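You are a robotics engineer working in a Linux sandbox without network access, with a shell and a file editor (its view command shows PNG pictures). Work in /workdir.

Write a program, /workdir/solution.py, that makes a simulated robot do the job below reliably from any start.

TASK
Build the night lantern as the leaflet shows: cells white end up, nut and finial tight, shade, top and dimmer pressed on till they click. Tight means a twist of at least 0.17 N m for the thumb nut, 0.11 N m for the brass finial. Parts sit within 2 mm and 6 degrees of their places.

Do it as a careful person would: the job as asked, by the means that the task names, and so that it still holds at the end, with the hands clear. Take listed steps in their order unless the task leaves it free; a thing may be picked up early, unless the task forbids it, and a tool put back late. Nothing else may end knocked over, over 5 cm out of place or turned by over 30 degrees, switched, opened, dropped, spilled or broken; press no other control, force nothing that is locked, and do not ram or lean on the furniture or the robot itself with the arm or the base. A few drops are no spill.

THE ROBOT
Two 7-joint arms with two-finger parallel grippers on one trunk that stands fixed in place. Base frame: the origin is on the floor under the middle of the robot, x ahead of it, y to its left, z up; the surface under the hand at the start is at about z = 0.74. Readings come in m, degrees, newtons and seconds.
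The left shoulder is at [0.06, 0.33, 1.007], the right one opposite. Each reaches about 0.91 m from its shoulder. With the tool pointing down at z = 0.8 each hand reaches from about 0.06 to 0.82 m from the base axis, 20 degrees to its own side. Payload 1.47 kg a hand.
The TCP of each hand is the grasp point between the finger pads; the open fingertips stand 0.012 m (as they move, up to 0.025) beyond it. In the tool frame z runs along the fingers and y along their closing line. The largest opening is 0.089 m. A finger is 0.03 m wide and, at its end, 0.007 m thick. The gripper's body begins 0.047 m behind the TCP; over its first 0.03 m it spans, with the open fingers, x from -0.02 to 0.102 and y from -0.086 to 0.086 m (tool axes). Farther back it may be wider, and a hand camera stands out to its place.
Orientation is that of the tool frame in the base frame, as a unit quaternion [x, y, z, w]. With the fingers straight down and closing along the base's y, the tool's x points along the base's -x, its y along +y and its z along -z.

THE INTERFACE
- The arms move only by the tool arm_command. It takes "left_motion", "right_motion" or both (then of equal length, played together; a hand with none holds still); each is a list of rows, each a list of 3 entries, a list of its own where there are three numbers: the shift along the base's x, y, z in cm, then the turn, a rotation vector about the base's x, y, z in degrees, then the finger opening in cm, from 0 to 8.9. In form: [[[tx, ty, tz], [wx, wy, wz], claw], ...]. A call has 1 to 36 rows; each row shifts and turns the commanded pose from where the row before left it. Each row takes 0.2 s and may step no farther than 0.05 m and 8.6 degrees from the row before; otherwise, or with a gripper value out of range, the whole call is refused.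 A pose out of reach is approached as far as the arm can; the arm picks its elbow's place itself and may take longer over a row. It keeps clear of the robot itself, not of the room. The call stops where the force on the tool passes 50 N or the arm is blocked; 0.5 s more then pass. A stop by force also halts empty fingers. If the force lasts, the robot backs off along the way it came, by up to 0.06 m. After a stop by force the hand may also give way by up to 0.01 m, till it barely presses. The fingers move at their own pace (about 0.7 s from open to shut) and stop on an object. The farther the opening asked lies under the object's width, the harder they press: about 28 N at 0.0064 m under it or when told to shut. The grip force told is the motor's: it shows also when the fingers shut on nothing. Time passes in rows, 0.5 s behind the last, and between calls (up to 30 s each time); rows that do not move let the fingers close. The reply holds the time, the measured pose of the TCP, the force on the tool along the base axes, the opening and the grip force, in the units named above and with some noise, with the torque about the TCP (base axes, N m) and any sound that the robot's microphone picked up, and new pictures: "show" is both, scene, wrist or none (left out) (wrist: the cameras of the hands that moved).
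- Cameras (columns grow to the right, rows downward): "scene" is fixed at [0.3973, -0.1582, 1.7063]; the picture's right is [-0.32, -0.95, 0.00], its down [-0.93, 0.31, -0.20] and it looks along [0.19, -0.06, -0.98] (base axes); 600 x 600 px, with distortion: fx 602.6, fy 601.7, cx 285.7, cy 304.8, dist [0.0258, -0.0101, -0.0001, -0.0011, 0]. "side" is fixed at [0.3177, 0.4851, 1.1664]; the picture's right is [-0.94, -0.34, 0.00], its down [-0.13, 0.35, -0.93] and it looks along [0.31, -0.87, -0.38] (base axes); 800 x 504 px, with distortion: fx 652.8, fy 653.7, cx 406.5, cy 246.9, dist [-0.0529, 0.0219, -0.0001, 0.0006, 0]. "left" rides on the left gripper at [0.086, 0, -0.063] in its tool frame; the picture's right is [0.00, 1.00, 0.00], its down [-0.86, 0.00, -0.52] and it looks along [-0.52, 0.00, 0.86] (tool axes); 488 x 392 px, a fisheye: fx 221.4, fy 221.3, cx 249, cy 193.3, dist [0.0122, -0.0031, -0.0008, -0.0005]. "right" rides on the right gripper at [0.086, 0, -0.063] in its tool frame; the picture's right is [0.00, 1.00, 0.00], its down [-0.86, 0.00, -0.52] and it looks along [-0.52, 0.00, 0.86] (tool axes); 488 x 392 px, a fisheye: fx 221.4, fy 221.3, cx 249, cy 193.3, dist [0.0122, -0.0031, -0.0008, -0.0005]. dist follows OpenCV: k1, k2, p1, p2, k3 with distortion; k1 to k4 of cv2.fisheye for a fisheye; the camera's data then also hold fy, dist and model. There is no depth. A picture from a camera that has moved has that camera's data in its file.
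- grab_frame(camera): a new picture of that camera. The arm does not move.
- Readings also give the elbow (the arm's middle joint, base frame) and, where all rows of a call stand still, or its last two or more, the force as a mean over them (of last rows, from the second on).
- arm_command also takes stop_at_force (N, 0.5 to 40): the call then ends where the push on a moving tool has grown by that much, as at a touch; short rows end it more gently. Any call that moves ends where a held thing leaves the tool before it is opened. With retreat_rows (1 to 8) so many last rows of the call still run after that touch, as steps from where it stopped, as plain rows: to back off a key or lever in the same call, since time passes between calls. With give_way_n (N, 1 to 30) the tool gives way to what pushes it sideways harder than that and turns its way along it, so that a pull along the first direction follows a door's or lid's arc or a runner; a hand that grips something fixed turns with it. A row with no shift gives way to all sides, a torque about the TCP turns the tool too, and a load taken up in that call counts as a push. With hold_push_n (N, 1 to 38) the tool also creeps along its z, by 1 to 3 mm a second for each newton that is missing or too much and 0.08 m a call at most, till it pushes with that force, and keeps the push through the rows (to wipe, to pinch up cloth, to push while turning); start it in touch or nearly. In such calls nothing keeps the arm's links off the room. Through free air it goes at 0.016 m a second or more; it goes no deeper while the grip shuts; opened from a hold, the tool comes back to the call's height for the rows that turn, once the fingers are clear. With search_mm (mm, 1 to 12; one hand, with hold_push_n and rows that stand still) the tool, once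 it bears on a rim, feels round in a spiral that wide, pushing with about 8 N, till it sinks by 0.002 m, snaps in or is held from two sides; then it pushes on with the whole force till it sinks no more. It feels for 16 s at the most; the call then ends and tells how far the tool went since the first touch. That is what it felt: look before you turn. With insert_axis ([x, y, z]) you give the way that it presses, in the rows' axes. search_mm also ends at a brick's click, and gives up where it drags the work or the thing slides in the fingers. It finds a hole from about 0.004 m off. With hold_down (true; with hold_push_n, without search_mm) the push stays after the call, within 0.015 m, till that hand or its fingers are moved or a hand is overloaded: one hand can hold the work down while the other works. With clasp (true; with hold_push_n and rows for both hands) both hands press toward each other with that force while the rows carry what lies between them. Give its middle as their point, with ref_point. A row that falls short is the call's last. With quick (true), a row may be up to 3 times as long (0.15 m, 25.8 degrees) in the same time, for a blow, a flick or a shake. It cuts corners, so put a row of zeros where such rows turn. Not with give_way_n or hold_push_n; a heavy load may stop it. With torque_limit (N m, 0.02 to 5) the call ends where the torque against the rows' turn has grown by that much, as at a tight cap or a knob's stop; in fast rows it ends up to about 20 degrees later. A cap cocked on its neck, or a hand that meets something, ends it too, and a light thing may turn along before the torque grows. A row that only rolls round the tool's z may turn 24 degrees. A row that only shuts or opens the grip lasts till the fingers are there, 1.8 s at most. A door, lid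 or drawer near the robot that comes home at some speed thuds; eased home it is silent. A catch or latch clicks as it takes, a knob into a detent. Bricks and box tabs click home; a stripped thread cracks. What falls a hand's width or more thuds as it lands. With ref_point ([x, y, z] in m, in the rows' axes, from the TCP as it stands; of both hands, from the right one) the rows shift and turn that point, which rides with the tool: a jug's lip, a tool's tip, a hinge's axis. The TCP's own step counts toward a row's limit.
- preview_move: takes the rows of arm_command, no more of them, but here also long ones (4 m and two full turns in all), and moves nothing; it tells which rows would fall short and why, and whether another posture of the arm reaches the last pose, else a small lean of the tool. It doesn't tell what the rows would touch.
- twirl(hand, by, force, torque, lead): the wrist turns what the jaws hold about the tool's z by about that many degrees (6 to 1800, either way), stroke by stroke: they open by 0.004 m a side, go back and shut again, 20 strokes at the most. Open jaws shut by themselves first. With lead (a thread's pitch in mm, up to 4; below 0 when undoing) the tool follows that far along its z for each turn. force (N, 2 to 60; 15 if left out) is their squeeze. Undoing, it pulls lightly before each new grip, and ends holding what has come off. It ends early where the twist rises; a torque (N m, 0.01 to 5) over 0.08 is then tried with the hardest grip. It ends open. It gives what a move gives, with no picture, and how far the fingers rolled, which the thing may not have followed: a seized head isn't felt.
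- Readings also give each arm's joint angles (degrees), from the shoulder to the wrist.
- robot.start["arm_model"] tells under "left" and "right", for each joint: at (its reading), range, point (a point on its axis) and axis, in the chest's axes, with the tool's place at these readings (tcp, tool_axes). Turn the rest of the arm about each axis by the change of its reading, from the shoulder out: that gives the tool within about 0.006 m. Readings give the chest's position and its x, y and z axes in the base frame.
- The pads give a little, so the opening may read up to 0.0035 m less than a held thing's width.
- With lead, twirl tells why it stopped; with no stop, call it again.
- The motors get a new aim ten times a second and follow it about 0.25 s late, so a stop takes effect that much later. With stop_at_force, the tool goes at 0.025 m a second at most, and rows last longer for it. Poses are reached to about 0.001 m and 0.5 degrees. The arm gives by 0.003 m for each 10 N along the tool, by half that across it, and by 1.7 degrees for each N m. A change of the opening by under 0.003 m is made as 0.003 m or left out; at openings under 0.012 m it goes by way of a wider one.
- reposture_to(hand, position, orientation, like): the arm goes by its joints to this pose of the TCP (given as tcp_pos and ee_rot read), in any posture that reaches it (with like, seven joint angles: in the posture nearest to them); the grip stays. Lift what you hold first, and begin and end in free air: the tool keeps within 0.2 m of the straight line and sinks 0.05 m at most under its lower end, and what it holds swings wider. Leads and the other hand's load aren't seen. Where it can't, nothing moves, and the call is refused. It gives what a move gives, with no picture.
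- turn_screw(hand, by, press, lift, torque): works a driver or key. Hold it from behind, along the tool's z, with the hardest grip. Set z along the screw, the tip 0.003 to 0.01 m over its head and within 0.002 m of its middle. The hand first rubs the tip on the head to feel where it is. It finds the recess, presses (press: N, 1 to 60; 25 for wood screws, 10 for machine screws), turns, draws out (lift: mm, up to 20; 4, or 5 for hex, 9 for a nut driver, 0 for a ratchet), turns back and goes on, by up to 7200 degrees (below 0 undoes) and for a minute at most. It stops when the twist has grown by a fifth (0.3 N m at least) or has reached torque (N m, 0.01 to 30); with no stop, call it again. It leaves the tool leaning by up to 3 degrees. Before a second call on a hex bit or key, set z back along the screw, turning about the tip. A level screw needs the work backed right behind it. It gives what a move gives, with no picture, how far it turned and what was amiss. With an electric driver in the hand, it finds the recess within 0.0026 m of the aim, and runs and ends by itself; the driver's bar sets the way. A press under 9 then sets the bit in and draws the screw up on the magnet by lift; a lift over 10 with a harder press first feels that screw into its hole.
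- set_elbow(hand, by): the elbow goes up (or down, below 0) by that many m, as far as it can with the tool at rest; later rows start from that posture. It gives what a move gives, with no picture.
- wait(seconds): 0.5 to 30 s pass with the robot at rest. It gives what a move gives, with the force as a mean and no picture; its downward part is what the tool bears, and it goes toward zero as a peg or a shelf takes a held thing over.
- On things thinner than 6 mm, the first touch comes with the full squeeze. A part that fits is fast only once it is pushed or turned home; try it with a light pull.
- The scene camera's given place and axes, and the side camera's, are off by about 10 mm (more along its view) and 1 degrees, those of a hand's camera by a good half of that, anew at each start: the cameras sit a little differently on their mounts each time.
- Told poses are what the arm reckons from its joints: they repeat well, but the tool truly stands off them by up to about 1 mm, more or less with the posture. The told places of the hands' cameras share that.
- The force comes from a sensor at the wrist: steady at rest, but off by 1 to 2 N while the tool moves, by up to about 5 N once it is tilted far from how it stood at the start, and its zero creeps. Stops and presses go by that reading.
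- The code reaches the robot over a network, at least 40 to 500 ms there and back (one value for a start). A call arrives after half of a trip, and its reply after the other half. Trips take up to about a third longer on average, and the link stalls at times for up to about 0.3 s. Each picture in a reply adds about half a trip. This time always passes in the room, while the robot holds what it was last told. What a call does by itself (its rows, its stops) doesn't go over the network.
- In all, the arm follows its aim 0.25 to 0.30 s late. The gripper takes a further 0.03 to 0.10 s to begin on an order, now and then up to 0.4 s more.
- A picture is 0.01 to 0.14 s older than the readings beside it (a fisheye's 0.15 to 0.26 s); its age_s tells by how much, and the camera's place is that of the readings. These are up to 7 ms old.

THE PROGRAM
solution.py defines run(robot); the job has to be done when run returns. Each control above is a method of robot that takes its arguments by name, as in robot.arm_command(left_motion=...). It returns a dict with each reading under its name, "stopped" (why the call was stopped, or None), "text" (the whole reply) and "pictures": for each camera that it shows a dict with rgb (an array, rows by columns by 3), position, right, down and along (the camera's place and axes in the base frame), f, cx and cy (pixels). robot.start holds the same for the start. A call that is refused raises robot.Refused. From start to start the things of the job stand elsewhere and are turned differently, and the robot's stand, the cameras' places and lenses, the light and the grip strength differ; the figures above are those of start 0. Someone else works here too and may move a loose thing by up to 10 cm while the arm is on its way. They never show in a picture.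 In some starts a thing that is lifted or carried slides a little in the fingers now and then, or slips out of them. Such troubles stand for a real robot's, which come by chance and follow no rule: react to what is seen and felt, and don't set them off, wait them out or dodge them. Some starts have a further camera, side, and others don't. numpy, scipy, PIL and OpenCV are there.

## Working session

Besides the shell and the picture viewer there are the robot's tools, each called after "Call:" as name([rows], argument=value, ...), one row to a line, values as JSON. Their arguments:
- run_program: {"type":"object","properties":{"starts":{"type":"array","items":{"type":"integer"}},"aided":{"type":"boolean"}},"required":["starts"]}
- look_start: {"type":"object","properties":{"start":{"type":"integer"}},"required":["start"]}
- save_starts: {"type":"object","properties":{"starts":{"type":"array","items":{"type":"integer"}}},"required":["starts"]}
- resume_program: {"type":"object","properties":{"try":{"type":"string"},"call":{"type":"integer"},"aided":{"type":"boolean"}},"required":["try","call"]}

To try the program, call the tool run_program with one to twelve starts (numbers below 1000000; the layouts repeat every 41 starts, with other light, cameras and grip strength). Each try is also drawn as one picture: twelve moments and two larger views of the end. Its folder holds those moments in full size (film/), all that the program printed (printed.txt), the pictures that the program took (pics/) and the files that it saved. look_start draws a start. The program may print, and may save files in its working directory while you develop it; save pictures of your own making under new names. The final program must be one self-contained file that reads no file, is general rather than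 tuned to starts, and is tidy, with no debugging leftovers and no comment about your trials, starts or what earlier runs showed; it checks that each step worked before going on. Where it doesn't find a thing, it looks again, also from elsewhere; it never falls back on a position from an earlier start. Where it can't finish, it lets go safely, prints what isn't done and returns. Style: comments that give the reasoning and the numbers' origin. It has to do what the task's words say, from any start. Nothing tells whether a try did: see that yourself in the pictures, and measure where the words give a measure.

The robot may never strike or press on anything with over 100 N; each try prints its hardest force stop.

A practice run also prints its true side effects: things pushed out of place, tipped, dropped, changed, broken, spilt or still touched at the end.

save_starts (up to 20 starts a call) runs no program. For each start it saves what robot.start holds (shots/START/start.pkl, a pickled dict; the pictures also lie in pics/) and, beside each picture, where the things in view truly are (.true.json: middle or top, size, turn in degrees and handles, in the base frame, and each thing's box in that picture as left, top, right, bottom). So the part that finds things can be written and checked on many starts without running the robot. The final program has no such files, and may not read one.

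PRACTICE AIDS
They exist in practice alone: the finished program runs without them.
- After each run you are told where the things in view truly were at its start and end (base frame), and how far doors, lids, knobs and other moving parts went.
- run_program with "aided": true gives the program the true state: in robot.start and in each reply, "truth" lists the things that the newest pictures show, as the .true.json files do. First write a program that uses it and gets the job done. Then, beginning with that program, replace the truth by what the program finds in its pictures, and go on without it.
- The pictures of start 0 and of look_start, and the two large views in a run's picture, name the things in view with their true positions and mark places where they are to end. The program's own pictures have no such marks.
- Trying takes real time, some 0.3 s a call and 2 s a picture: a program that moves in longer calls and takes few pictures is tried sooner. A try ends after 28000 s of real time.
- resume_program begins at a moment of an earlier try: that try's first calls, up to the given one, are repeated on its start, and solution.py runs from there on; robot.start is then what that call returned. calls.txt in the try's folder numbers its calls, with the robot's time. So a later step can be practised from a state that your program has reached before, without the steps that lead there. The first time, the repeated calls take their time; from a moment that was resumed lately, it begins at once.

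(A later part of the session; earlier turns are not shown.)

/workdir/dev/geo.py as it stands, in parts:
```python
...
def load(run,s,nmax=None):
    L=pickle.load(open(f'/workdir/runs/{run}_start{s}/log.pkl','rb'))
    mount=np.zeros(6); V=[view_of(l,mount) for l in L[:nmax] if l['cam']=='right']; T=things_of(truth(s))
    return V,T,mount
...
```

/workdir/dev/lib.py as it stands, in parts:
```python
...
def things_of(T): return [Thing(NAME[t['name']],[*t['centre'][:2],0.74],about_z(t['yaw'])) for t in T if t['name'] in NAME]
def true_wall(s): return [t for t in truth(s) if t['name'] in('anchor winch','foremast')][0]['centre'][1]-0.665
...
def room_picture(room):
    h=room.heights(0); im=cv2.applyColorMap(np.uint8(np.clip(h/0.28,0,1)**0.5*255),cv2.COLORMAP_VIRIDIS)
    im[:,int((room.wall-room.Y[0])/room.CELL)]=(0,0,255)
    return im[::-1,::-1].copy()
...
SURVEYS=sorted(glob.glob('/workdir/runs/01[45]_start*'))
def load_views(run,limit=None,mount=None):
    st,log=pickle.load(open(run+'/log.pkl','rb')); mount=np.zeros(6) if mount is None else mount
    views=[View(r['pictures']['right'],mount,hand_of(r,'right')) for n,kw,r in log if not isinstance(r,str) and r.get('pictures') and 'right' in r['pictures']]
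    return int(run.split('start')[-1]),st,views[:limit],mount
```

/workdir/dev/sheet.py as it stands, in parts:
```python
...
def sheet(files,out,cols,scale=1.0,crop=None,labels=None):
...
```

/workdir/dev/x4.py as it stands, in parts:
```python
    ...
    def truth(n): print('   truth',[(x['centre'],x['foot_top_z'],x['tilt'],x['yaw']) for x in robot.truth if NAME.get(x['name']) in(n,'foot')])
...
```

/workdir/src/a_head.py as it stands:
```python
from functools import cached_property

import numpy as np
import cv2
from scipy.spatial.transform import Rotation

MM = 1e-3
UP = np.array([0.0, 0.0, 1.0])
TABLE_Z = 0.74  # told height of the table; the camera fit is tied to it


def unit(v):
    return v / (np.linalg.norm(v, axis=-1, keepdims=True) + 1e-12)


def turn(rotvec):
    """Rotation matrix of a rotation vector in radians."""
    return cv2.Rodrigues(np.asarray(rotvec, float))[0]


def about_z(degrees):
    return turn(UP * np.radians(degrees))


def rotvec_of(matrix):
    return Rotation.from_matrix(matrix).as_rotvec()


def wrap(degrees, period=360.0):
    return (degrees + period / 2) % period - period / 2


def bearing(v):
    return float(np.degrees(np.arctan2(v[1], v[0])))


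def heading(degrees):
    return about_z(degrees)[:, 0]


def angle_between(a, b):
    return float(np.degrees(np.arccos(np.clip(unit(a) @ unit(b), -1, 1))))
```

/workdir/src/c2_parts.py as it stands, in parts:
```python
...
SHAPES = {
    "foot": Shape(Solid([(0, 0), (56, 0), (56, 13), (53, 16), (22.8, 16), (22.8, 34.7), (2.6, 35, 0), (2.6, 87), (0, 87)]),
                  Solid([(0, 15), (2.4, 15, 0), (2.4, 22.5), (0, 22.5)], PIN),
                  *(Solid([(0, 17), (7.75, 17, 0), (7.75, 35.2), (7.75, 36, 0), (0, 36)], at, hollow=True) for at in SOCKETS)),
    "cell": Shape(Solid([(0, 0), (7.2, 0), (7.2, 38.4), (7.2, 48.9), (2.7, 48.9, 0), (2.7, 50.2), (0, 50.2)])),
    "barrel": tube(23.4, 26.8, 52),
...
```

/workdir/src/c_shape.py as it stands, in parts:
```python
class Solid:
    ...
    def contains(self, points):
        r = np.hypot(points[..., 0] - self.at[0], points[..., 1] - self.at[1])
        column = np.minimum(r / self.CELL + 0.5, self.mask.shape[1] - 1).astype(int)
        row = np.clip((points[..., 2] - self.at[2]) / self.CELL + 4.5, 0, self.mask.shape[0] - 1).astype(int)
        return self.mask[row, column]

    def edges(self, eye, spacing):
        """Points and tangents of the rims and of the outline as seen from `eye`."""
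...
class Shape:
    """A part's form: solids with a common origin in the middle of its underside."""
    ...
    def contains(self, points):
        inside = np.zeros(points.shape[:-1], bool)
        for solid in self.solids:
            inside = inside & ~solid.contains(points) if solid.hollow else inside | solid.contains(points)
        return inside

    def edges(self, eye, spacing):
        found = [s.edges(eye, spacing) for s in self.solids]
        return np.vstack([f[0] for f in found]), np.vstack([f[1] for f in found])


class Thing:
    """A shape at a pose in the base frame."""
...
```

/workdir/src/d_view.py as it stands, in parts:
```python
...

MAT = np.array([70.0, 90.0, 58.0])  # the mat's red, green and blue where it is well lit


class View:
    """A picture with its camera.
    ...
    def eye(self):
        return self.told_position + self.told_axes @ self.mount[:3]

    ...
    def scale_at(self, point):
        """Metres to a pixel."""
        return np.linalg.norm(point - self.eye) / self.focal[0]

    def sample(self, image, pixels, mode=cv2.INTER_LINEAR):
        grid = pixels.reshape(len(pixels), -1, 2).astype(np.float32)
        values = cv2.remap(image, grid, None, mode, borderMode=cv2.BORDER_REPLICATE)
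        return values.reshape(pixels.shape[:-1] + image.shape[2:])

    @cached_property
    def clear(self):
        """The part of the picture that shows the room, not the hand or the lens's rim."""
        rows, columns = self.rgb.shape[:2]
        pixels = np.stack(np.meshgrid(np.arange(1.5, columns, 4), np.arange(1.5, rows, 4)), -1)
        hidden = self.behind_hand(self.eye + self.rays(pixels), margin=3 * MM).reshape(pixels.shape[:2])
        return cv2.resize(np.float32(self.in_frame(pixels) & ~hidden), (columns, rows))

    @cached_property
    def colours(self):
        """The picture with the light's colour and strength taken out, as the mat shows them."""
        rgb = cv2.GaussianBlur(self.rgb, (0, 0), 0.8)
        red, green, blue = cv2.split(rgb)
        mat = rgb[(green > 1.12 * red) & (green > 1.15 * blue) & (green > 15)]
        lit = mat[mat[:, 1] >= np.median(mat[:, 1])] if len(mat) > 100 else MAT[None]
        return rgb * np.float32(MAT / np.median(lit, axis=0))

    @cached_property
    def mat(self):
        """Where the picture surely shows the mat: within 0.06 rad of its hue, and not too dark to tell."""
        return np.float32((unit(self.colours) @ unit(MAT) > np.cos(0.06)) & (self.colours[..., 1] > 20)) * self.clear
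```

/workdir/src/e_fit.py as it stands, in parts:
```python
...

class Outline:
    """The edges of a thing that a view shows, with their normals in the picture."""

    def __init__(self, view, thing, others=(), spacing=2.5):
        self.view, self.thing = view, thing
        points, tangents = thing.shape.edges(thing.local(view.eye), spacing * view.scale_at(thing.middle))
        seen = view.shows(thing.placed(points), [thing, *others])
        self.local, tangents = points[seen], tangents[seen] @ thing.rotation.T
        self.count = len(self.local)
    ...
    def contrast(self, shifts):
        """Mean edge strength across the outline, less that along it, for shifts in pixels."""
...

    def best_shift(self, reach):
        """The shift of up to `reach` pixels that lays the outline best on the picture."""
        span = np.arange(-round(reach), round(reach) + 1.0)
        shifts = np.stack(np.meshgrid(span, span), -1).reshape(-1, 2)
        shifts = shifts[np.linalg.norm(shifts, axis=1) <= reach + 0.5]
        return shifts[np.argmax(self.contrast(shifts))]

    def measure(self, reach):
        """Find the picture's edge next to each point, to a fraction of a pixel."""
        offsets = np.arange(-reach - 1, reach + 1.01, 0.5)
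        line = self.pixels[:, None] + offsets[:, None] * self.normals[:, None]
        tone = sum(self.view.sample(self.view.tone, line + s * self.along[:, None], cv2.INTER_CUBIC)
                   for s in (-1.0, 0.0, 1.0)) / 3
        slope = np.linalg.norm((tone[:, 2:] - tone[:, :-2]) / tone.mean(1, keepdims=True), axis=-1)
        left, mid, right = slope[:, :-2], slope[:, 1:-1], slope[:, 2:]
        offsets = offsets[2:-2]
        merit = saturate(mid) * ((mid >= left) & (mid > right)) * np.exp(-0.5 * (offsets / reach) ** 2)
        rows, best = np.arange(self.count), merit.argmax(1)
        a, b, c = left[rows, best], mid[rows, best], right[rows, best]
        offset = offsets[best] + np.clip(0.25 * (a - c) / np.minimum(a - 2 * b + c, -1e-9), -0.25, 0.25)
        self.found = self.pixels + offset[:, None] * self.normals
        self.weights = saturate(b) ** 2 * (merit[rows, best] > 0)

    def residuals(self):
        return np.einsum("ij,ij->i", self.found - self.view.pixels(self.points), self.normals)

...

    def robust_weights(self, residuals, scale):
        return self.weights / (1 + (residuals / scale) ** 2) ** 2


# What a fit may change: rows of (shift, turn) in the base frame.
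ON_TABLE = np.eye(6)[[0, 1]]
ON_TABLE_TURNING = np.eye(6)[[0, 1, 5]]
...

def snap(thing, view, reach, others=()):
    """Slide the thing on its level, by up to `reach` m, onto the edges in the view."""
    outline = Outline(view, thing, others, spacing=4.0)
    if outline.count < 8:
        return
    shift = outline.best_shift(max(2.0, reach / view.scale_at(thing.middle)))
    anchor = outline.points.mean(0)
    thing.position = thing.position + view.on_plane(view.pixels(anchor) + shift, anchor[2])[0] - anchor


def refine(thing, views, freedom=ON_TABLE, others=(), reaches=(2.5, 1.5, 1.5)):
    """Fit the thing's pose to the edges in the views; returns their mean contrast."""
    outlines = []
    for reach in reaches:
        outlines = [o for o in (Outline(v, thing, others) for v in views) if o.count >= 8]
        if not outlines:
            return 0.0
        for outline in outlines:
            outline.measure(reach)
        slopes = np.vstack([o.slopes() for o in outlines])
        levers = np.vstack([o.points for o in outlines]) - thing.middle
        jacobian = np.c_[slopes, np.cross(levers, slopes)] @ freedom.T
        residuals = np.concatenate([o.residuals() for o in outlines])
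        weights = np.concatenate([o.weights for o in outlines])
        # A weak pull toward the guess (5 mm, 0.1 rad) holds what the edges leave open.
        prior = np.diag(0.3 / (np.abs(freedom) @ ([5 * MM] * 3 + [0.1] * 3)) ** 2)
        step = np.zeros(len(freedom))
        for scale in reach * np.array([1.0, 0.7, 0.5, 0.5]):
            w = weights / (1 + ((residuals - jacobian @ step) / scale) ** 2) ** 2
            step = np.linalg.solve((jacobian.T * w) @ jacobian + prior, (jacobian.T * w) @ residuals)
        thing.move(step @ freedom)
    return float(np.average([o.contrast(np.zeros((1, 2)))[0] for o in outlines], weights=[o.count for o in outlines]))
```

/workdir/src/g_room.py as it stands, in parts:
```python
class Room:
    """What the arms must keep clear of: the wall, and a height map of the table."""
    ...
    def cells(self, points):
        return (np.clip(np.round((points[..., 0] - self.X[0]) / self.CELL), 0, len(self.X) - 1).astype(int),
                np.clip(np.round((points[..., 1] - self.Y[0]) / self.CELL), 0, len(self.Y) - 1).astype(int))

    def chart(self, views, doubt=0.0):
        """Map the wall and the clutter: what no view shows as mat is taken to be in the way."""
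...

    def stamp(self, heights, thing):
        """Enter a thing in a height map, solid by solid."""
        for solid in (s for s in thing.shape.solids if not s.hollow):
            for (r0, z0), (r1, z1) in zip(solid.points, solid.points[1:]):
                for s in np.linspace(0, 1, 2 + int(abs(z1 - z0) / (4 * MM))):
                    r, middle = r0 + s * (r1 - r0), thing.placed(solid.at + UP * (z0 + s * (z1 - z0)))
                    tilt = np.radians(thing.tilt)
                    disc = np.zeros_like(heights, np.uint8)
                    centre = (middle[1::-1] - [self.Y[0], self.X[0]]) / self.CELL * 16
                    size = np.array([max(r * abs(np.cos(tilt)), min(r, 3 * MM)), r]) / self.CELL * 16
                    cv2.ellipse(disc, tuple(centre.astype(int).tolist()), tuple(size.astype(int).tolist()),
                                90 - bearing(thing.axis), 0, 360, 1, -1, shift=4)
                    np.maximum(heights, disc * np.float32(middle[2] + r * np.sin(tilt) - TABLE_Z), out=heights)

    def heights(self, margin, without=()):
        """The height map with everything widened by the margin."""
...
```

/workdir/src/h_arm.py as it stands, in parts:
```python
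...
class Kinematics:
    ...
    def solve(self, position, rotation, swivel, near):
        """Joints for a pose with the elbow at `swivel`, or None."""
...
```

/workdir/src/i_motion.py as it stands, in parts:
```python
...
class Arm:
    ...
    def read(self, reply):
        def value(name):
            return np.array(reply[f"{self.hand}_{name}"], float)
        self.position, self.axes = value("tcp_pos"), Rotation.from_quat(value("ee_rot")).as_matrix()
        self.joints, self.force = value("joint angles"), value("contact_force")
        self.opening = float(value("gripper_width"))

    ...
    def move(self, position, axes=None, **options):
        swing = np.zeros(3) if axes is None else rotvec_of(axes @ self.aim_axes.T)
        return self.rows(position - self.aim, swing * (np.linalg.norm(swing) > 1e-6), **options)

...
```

```bash
cd /workdir; python3 - <<'E'
s=open('src/d_view.py').read()
s=s.replace('''where it is well lit
''','''where it is well lit
# The parts' colours, as shares of red, green and blue. Grey and black count as white.
TINTS = {"white": (0.35, 0.345, 0.305), "blue": (0.18, 0.24, 0.58), "green": (0.21, 0.57, 0.22), "brass": (0.52, 0.38, 0.10)}
''')
s=s.rstrip('\n')+'''

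    @cached_property
    def tints(self):
        """For each pixel and tint, how far its colour has gone from the mat's toward that tint (0 to 1)."""
        mat = MAT / MAT.sum()
        away = (self.colours + 10 * mat) / (self.colours.sum(-1, keepdims=True) + 10) - mat  # dark grain counts as mat
        ways = np.array(list(TINTS.values())) - mat
        share = away @ ways.T / (ways ** 2).sum(1)
        return np.float32(np.clip(2 * share - 0.4, 0, 1) * (unit(away) @ unit(ways).T > 0.85))


'''
open('src/d_view.py','w').write(s)
s=open('src/e_fit.py').read()
old=s[s.index("def snap("):s.index("def refine(")]
new='''def outlines_of(thing, views, others=(), spacing=2.5):
    """The thing's outlines in the views that show enough of it from near enough."""
    near = (v for v in views if np.linalg.norm(v.eye - thing.middle) < 0.42)
    others = [t for t in others if t is not thing]
    return [o for o in (Outline(v, thing, others, spacing) for v in near) if o.count >= 8]


def snap(thing, views, reach, others=(), plane=np.eye(3)[:2]):
    """Slide the thing in a plane, by up to `reach` m, onto the edges in the views."""
    outlines = outlines_of(thing, views, others, spacing=4.0)
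    if outlines:
        pixel = min(o.view.scale_at(thing.middle) for o in outlines)
        shifts = disc_of(reach / pixel) * pixel @ plane
        total = 0
        for outline in outlines:
            anchor, view = outline.points.mean(0), outline.view
            total = total + outline.count * outline.contrast(view.pixels(anchor + shifts) - view.pixels(anchor))
        thing.position = thing.position + shifts[np.argmax(total)]


'''
s=s.replace(old,new)
old=s[s.index("    def best_shift"):s.index("    def measure")]
new='''    def slide(self, reach):
        """Lay the outline where it fits the picture best, up to `reach` pixels away."""
        shifts = disc_of(reach)
        self.pixels = self.pixels + shifts[np.argmax(self.contrast(shifts))]

'''
s=s.replace(old,new)
s=s.replace('''class Outline:''','''def disc_of(radius):
    """The whole-numbered points within a radius."""
    span = np.arange(-round(radius), round(radius) + 1.0)
    points = np.stack(np.meshgrid(span, span), -1).reshape(-1, 2)
    return points[np.linalg.norm(points, axis=1) <= radius + 0.5]


def robust_step(jacobian, residuals, weights, spreads, scales):
    """Least squares with a prior (`spreads`), heeding ever less what is off by more than the scale."""
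    step = np.zeros(len(spreads))
    for scale in scales:
        w = weights / (1 + ((residuals - jacobian @ step) / scale) ** 2) ** 2
        step = np.linalg.solve((jacobian.T * w) @ jacobian + np.diag(np.power(spreads, -2.0)), (jacobian.T * w) @ residuals)
    return step


class Outline:''')
old=s[s.index("    def robust_weights"):s.index("# What a fit may")]
s=s.replace(old,"\n")
s=s.replace("outlines = [o for o in (Outline(v, thing, others) for v in views) if o.count >= 8]","outlines = outlines_of(thing, views, others)")
old=s[s.index("        # A weak pull toward"):s.index("        thing.move(step @ freedom)")]
new='''        spreads = np.abs(freedom) @ ([0.01] * 3 + [0.2] * 3)  # a weak pull holds what the edges leave open
        step = robust_step(jacobian, residuals, weights, spreads, reach * np.array([1.0, 0.7, 0.5, 0.5]))
'''
s=s.replace(old,new)
s=s.rstrip('\n')+'''


def calibrate(views, things, slack=0.0):
    """One round of fitting the camera's mount and the things' places on the table together.

    With a slack (m), each outline is first sought that far from where it is expected."""
    size = 6 + 3 * len(things) + 3 * len(views)
    jacobians, outlines = [], []
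    for i, thing in enumerate(things):
        for outline in outlines_of(thing, views, things):
            view = outline.view
            if slack:
                outline.slide(slack / view.scale_at(thing.middle))
            outline.measure(2.0)
            slopes, jacobian = outline.slopes(), np.zeros((outline.count, size))
            jacobian[:, :6] = -np.c_[slopes @ view.told_axes, np.cross(outline.points - view.eye, slopes) @ view.axes]
            jacobian[:, 6 + 3 * i:][:, :3] = np.c_[slopes[:, :2], np.cross(outline.points - thing.middle, slopes)[:, 2]]
            jacobian[:, 6 + 3 * (len(things) + views.index(view)):][:, :3] = -slopes  # the arm's own error there
            jacobians.append(jacobian)
            outlines.append(outline)
    if not outlines:
        return
    spreads = np.r_[[0.01] * 3, [0.003 if slack else 0.01] * 3, [0.01, 0.01, 0.1] * len(things), [0.3 * MM] * 3 * len(views)]
    step = robust_step(np.vstack(jacobians), np.concatenate([o.residuals() for o in outlines]),
                       np.concatenate([o.weights for o in outlines]), spreads, np.geomspace(2 + 2 * slack / MM, 1, 8))
    views[0].mount += step[:6]
    for i, thing in enumerate(things):
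        thing.move(step[6 + 3 * i:][:3] @ ON_TABLE_TURNING)


'''
open('src/e_fit.py','w').write(s)
E
cat > src/f_find.py <<'E'
LEVELS = (7 * MM, 22 * MM, 44 * MM)
# Each part's tint at these heights.
COATS = {"foot": ["blue"], "cell": ["green", "green", "white"], "barrel": ["blue"] * 3, "dimmer": ["white"],
         "collar": ["brass"], "plate": ["white"], "nut": ["brass"], "filter": ["brass"] * 2, "shade": ["white"] * 3,
         "top": ["white"], "finial": ["brass"] * 2}


class Search:
    """Finds parts that stand on the mat: by colour where they may be, by their edges whether they are."""

    def __init__(self, room, views):
        self.room, self.views = room, views
        self.maps = []  # per level, the mean tint that the views show at each spot
        for level in LEVELS:
            grid, tints, weights = room.grid(TABLE_Z + level), 0, 0.05
            for view in views:
                pixels = view.pixels(grid)
                weight = view.sample(view.clear, pixels) * np.exp(-(np.linalg.norm(grid - view.eye, axis=-1) / 0.4) ** 6)
                tints, weights = tints + view.sample(view.tints, pixels) * weight[..., None], weights + weight[..., None]
            self.maps.append(np.float32(tints / weights))

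    def likeness(self, name):
        """For each spot: how much of the part's tint lies where the part would be, less that round it."""
        shape, cell = SHAPES[name], self.room.CELL
        span = np.arange(-int(shape.radius / cell) - 7, int(shape.radius / cell) + 8) * cell
        x, y = np.meshgrid(span, span)

        def mean(level, tint, mask):
            return cv2.filter2D(self.maps[level][..., list(TINTS).index(tint)], -1, np.float32(mask / mask.sum()))
        inside = [mean(i, tint, shape.contains(np.stack([x, y, np.full_like(x, LEVELS[i])], -1))) for i, tint in enumerate(COATS[name])]
        halo = np.abs(np.hypot(x, y) - shape.radius - 9 * MM) < 4 * MM
        return np.mean(inside, axis=0) - mean(0, COATS[name][0], halo)

    def peaks(self, name, count):
        likeness = self.likeness(name) * (self.room.Y > self.room.wall - 0.02) * (self.room.X[:, None] > self.room.front)
        grid = self.room.grid()
        for _ in range(count):
            best = np.unravel_index(np.argmax(likeness), likeness.shape)
            if likeness[best] < 0.15:
                return
            yield Thing(name, grid[best]), float(likeness[best])
            likeness[np.linalg.norm(grid - grid[best], axis=-1) < SHAPES[name].radius + 10 * MM] = 0
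E
cat > /tmp/det.py <<'E'
import sys; sys.path.insert(0,'/workdir/dev')
from lib import *
import time
M=pickle.load(open('/workdir/dev/mounts.pkl','rb'))
PLAIN=Shape(SHAPES['foot'].solids[0])
for run in SURVEYS:
    s,st,views,mount=load_views(run); T=things_of(truth(s)); room=Room(); room.chart(views); t0=time.time()
    S=Search(room,views); things=[]; msg=''
    for n in('foot','barrel','filter'):
        pk=list(S.peaks(n,2)); t=pk[0][0]; e=min(np.linalg.norm(u.position-t.position) for u in T if u.name==n)
        msg+=f' {n} {e*1e3:.0f} {[round(p[1],2) for p in pk]}'; things.append(t)
    things[0].shape=PLAIN
    for slack in(0.02,0.008,0): calibrate(views,things,slack)
    print(s,msg,'mount err',(mount-M[s])*1e3,round(time.time()-t0,1))
E
python3 /tmp/det.py
```

```text
17  foot 2 [0.68, 0.29] barrel 1 [0.51, 0.32] filter 5 [0.62, 0.29] mount err [-0.05 -0.33 -0.18 -0.44  0.25 -0.36] 2.4
2  foot 3 [0.56, 0.3] barrel 6 [0.56, 0.31] filter 4 [0.6, 0.32] mount err [ 0.01  0.14 -0.08  0.56  0.07 -0.65] 2.2
6  foot 10 [0.6, 0.31] barrel 478 [0.34, 0.31] filter 8 [0.56, 0.31] mount err [ 0.39  0.16  0.34  0.15 -0.81  1.19] 1.8
8  foot 7 [0.65, 0.25] barrel 7 [0.48, 0.29] filter 9 [0.56, 0.3] mount err [ 0.7  -0.48  0.06 -1.03 -1.37  1.77] 1.8
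13  foot 4 [0.53, 0.34] barrel 7 [0.35, 0.35] filter 5 [0.72, 0.31] mount err [-0.13  0.04  0.14 -0.06  0.8   1.  ] 2.0
14  foot 9 [0.62, 0.28] barrel 4 [0.38, 0.34] filter 4 [0.71, 0.33] mount err [0.04 0.31 0.27 0.75 0.13 0.21] 1.9
20  foot 5 [0.64, 0.27] barrel 0 [0.54, 0.32] filter 1 [0.68, 0.3] mount err [ 0.24 -0.38 -0.46 -0.67 -0.59  0.25] 1.8
24  foot 2 [0.76, 0.29] barrel 5 [0.43, 0.31] filter 4 [0.65, 0.27] mount err [-0.12  0.23  0.12  0.37  0.41 -0.08] 1.8
25  foot 6 [0.74, 0.27] barrel 2 [0.41, 0.31] filter 4 [0.71, 0.3] mount err [ 0.28 -0.19  0.04 -0.67 -0.7   1.36] 1.8
27  foot 1 [0.64, 0.25] barrel 4 [0.4, 0.3] filter 5 [0.6, 0.3] mount err [ 0.14  0.27 -0.19  1.12  0.04  0.57] 1.9
28  foot 6 [0.44, 0.32] barrel 4 [0.37, 0.27] filter 4 [0.48, 0.33] mount err [-0.54  0.04  0.23 -0.08  1.62 -1.21] 2.1
```

```bash
cd /workdir; cat > /tmp/det.py <<'E'
import sys; sys.path.insert(0,'/workdir/dev')
from lib import *
import time,collections
M=pickle.load(open('/workdir/dev/mounts.pkl','rb'))
R=collections.defaultdict(list)
for run in SURVEYS:
    s,st,views,mount=load_views(run); mount+=M[s]+np.r_[0.3,-0.3,0.3,1,-1,1]*1e-3; T=things_of(truth(s)); room=Room(); room.chart(views); t0=time.time()
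    S=Search(room,views)
    for n in SHAPES:
        for k,(t,l) in enumerate(S.peaks(n,9 if n=='cell' else 7)):
            if n=='foot': t.shape=Shape(SHAPES['foot'].solids[0])
            snap(t,views,0.005); c=refine(t,views)
            u=min(T,key=lambda u:np.linalg.norm(u.position-t.position)); e=np.linalg.norm(u.position-t.position)
            R[n].append((u.name==n and e<0.004,c,l,k,s,u.name if e<0.06 else str(t.position[:2])))
    print(s,round(time.time()-t0,1),end='; ')
print()
pickle.dump(R,open('/tmp/R.pkl','wb'))
for n,r in R.items():
    tr=[x for x in r if x[0]]; fa=sorted([x for x in r if not x[0]],key=lambda x:-x[1]*x[2]**0.5)
    print(n,len(tr),'contrast',np.percentile([x[1] for x in tr],[0,50,100]),'like',np.percentile([x[2] for x in tr],[0,50,100]),'rank',max(x[3] for x in tr),'min score %.2f'%min(x[1]*x[2]**.5 for x in tr))
    print('     false',[(round(x[1]*x[2]**.5,2),round(x[1],2),round(x[2],2),x[5]) for x in fa[:5]])
E
python3 /tmp/det.py
```

```text
17 4.3; 2 4.4; 6 4.3; 8 4.2; 13 4.2; 14 4.5; 20 4.6; 24 4.5; 25 5.1; 27 5.2; 28 4.2; 
foot 11 contrast [0.33 0.37 0.41] like [0.68 0.73 0.77] rank 0 min score 0.28
     false [(0.06, 0.11, 0.29, '[ 0.86 -0.33]'), (0.06, 0.11, 0.27, '[ 0.89 -0.42]'), (0.06, 0.11, 0.28, '[ 0.86 -0.39]'), (0.06, 0.11, 0.28, '[ 0.82 -0.42]'), (0.05, 0.1, 0.25, '[ 0.97 -0.39]')]
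cell 33 contrast [0.24 0.28 0.36] like [0.49 0.71 0.82] rank 2 min score 0.21
     false [(0.04, 0.06, 0.33, '[ 0.86 -0.11]'), (0.03, 0.06, 0.33, '[ 0.79 -0.19]'), (0.03, 0.05, 0.33, '[ 0.82 -0.16]'), (0.03, 0.05, 0.33, 'shade'), (0.03, 0.05, 0.33, '[0.78 0.  ]')]
barrel 11 contrast [0.32 0.4  0.43] like [0.43 0.57 0.62] rank 0 min score 0.25
     false [(0.11, 0.28, 0.16, '[0.81 0.23]'), (0.1, 0.25, 0.17, '[0.86 0.23]'), (0.09, 0.24, 0.15, '[0.76 0.28]'), (0.09, 0.24, 0.15, '[0.81 0.28]'), (0.08, 0.19, 0.17, '[0.76 0.28]')]
dimmer 11 contrast [0.23 0.28 0.37] like [0.54 0.67 0.86] rank 3 min score 0.18
     false [(0.14, 0.15, 0.84, '[0.52 0.16]'), (0.14, 0.15, 0.83, '[0.57 0.12]'), (0.14, 0.15, 0.85, '[0.52 0.11]'), (0.14, 0.16, 0.71, '[0.6  0.27]'), (0.13, 0.14, 0.85, '[0.48 0.12]')]
collar 11 contrast [0.36 0.44 0.48] like [0.7  0.82 0.89] rank 0 min score 0.34
     false [(0.09, 0.14, 0.41, 'filter'), (0.08, 0.13, 0.38, 'filter'), (0.07, 0.11, 0.38, 'filter'), (0.06, 0.11, 0.31, 'filter'), (0.06, 0.1, 0.33, 'filter')]
plate 11 contrast [0.28 0.35 0.39] like [0.91 0.94 0.98] rank 0 min score 0.27
     false [(0.31, 0.33, 0.9, 'top'), (0.3, 0.32, 0.9, 'top'), (0.29, 0.31, 0.9, 'top'), (0.27, 0.29, 0.92, 'top'), (0.27, 0.28, 0.92, 'top')]
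nut 11 contrast [0.25 0.3  0.34] like [0.8  0.95 0.97] rank 1 min score 0.24
     false [(0.22, 0.24, 0.85, 'finial'), (0.19, 0.2, 0.85, 'finial'), (0.19, 0.22, 0.74, 'finial'), (0.17, 0.2, 0.75, '[0.58 0.22]'), (0.17, 0.19, 0.81, 'finial')]
filter 11 contrast [0.34 0.36 0.39] like [0.56 0.68 0.76] rank 0 min score 0.27
     false [(0.07, 0.13, 0.28, '[0.58 0.31]'), (0.05, 0.08, 0.32, 'finial'), (0.04, 0.09, 0.24, 'nut'), (0.04, 0.07, 0.3, 'finial'), (0.04, 0.07, 0.29, 'nut')]
shade 11 contrast [0.39 0.44 0.47] like [0.56 0.64 0.71] rank 1 min score 0.29
     false [(0.12, 0.14, 0.67, 'plate'), (0.11, 0.13, 0.67, 'plate'), (0.1, 0.13, 0.64, 'plate'), (0.1, 0.13, 0.64, 'plate'), (0.1, 0.14, 0.51, 'top')]
top 11 contrast [0.35 0.37 0.45] like [0.91 0.95 0.96] rank 1 min score 0.33
     false [(0.34, 0.36, 0.91, 'plate'), (0.32, 0.32, 0.96, 'plate'), (0.31, 0.31, 0.96, 'plate'), (0.3, 0.32, 0.93, 'plate'), (0.3, 0.31, 0.96, 'plate')]
finial 11 contrast [0.23 0.28 0.37] like [0.78 0.85 0.91] rank 1 min score 0.21
     false [(0.21, 0.22, 0.91, 'nut'), (0.18, 0.19, 0.92, 'nut'), (0.18, 0.19, 0.89, 'nut'), (0.16, 0.18, 0.73, 'nut'), (0.15, 0.16, 0.84, 'nut')]
```

```bash
cd /workdir; cat > /tmp/det2.py <<'E'
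import sys; sys.path.insert(0,'/workdir/dev')
from lib import *
import time,collections
M=pickle.load(open('/workdir/dev/mounts.pkl','rb'))
def scores(t,views):
    snap(t,views,0.005); c=refine(t,views); O=outlines_of(t,views)
    cs=np.array([o.contrast(np.zeros((1,2)))[0] for o in O]); n=np.array([o.count for o in O])
    for o in O: o.measure(1.5)
    r=np.concatenate([o.residuals() for o in O]); w=np.concatenate([o.weights for o in O])
    return np.array([c,np.sort(cs)[-2:].mean(),(w*np.exp(-(r/0.5)**2)).mean(),(w*np.exp(-(r/0.5)**2)).sum()/w.sum()])
out=collections.defaultdict(list)
for run in SURVEYS:
    s,st,views,mount=load_views(run); mount+=M[s]; TT=truth(s); T={t.name:t for t in things_of(TT)}
    for a,b in(('plate','top'),('nut','finial')):
        f=lambda n,m:scores(Thing(n,T[m].position),views)
        out[a+' at own'].append(f(a,a)-f(a,b)); out[b+' at own'].append(f(b,b)-f(b,a)); out[a+b].append(out[a+' at own'][-1]+out[b+' at own'][-1])
    out['dimmer'].append(scores(Thing('dimmer',T['dimmer'].position),views))
    w=[t for t in TT if t['name']=='anchor winch']
    if w: out['winch'].append(np.max([scores(Thing('dimmer',[w[0]['centre'][0]+d,w[0]['centre'][1],0.74]),views) for d in(-0.005,0,0.005)],0))
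for k,v in out.items(): print(k,'min',np.min(v,0),'med',np.median(v,0),'max',np.max(v,0))
E
python3 /tmp/det2.py
```

```text
plate at own min [-0.02 -0.07  0.25  0.21] med [0.07 0.09 0.31 0.31] max [0.16 0.17 0.39 0.39]
top at own min [ 0.03  0.01 -0.02  0.02] med [0.08 0.06 0.06 0.18] max [0.17 0.2  0.19 0.28]
platetop min [0.08 0.04 0.27 0.34] med [0.15 0.12 0.4  0.45] max [0.24 0.28 0.53 0.61]
nut at own min [0.12 0.11 0.2  0.18] med [0.14 0.14 0.25 0.23] max [0.22 0.22 0.36 0.38]
finial at own min [0.07 0.06 0.16 0.16] med [0.11 0.11 0.29 0.25] max [0.23 0.18 0.33 0.37]
nutfinial min [0.21 0.17 0.37 0.35] med [0.27 0.27 0.5  0.5 ] max [0.37 0.36 0.69 0.74]
dimmer min [0.24 0.31 0.29 0.43] med [0.31 0.37 0.42 0.57] max [0.37 0.42 0.59 0.73]
winch min [0.12 0.14 0.25 0.36] med [0.14 0.16 0.29 0.43] max [0.15 0.18 0.36 0.48]
```

```bash
cd /workdir; python3 - <<'E'
s=open('src/e_fit.py').read()
old=s[s.index("def snap("):s.index("def refine(")]
new='''def snap(thing, views, steps, others=()):
    """Move the thing by that one of the small steps (shift, turn) which lays it best on the views' edges."""
    total = np.zeros(len(steps))
    for outline in outlines_of(thing, views, others, spacing=4.0):
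        points = outline.points[:, None]
        moved = points + steps[:, :3] + np.cross(steps[:, 3:], points - thing.middle)
        total += outline.count * outline.contrast(outline.view.pixels(moved) - outline.pixels[:, None])
    if total.any():
        thing.move(steps[np.argmax(total)])


def slides(reach):
    """Steps of a millimetre on the level, out to a reach."""
    return disc_of(reach / MM) * MM @ ON_TABLE


'''
s=s.replace(old,new)
open('src/e_fit.py','w').write(s)
s=open('src/f_find.py').read()
s=s.rstrip('\n')+'''

    def parts(self, names, taken=()):
        """The best match of the named parts to spots that no taken thing stands on; what is not found is left out."""
        spots, found = [], {}
        for name in dict.fromkeys(names):
            for thing, likeness in self.peaks(name, names.count(name) + 5):
                if any(gap(thing, t) < -4 * MM for t in taken) or self.room.free_share(thing) < 0.4:
                    continue
                snap(thing, self.views, slides(5 * MM))
                score = refine(thing, self.views, others=taken) * likeness ** 0.5
                if score < 0.16:  # true parts score 0.18 to 0.4, other things up to 0.14
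                    continue
                spot = next((i for i, t in enumerate(spots) if gap(thing, t) < 0), len(spots))
                spots += [thing] * (spot == len(spots))
                found[name, spot] = max(found.get((name, spot), (0, None)), (score, thing), key=lambda f: f[0])
        # Plate and top, nut and finial are alike; each fits its own spot better than the other does.
        scores = np.array([[found.get((name, i), (0,))[0] for i in range(len(spots))] for name in names])
        pairs = zip(*linear_sum_assignment(scores, maximize=True))
        return [found[names[row], spot][1] for row, spot in pairs if scores[row, spot] > 0]


'''
open('src/f_find.py','w').write(s)
s=open('src/a_head.py').read()
s=s.replace("from scipy.spatial","from scipy.optimize import linear_sum_assignment\nfrom scipy.spatial")
open('src/a_head.py','w').write(s)
s=open('src/c_shape.py').read()
s=s.rstrip('\n')+'''


def gap(a, b):
    """The room between two upright things, seen from above."""
    return float(np.hypot(*(a.middle - b.middle)[:2]) - a.shape.radius - b.shape.radius)


'''
open('src/c_shape.py','w').write(s)
s=open('src/g_room.py').read()
s=s.replace('''    def stamp(self''','''    def free_share(self, thing):
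        """How much of a ring 10 mm outside the thing is bare mat."""
        ring = thing.middle + np.array([heading(a) for a in range(0, 360, 15)]) * (thing.shape.radius + 0.01)
        return float((self.clutter[self.cells(ring)] == 0).mean())

    def explain(self, things):
        """Take known things, and the bits of mat that they hide, out of the clutter."""
        self.things = things
        blocked = np.uint8(self.clutter > 0)
        for thing in things:
            blocked[np.linalg.norm((self.grid() - thing.middle)[..., :2], axis=-1) < thing.bound + 0.01] = 0
        self.clutter *= cv2.morphologyEx(blocked, cv2.MORPH_OPEN, np.ones((3, 3), np.uint8))

    def stamp(self''')
open('src/g_room.py','w').write(s)
E
cat > /tmp/det.py <<'E'
import sys; sys.path.insert(0,'/workdir/dev')
from lib import *
import time
M=pickle.load(open('/workdir/dev/mounts.pkl','rb'))
PLAIN=Shape(SHAPES['foot'].solids[0]); ims=[]
for run in SURVEYS:
    s,st,views,mount=load_views(run); T=things_of(truth(s)); room=Room(); room.chart(views); t0=time.time()
    S=Search(room,views); things=[t for n in('foot','barrel','filter') for t,_ in S.peaks(n,1)]
    things[0].shape=PLAIN
    for slack in(0.02,0.008,0): calibrate(views,things,slack)
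    room.chart(views); S=Search(room,views); foot=things[0]
    P=S.parts([t.name for t in T if t.name!='foot'],[foot]); things=[foot]+P
    for _ in range(2): calibrate(views,things)
    room.explain(things)
    e=[min(np.linalg.norm(u.position-t.position) for u in T if u.name==t.name) for t in things]
    print(s,len(things),'err',round(max(e)*1e3,1),'wall',round((room.wall-true_wall(s))*1e3),'mount err',(mount-M[s])*1e3,round(time.time()-t0,1))
    ims.append(room_picture(room))
sheet(ims,'/workdir/view/a.png',4,0.65)
E
python3 /tmp/det.py; grep -h "   look" runs/010_start1*/printed.txt | awk '{print substr($NF,1,4)}' | tr '\n' ' '
```

```text
17 13 err 2.0 wall 3 mount err [-0.04 -0.15 -0.24 -0.21  0.39  0.2 ] 5.7
2 13 err 2.1 wall 3 mount err [-0.02  0.05 -0.09  0.16 -0.03 -0.37] 6.4
6 13 err 2.2 wall 3 mount err [-0.02 -0.07 -0.01 -0.25  0.09 -0.05] 6.0
8 13 err 2.5 wall 5 mount err [-0.06  0.1  -0.28  0.67  0.17 -0.11] 5.7
13 13 err 2.0 wall 3 mount err [ 0.03  0.04 -0.09  0.23 -0.06  0.02] 6.2
14 12 err 1.8 wall 3 mount err [-0.06  0.06  0.04  0.17  0.19 -0.09] 6.4
20 13 err 1.7 wall 3 mount err [ 0.04 -0.15 -0.24 -0.26 -0.18 -0.34] 5.9
24 13 err 1.4 wall 3 mount err [-0.05 -0.04 -0.07 -0.16  0.17  0.02] 6.2
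25 13 err 1.4 wall 3 mount err [ 0.07 -0.05 -0.03 -0.09 -0.22 -0.06] 6.2
27 13 err 3.1 wall 3 mount err [ 0.04 -0.17 -0.13 -0.5  -0.03  0.06] 6.2
28 13 err 2.8 wall 1 mount err [ 0.05  0.06 -0.07  0.34 -0.05  0.11] 6.3
0.50 0.49 0.44 0.48 0.28 0.38 0.42 0.27 0.46 0.55 0.45 0.47 0.37 0.39 0.35 0.45 0.38 0.46 0.35 0.27 0.48 0.51 0.42 0.50 0.32 0.40 0.42 0.44 0.32 0.42 0.38 0.25 0.43 
```

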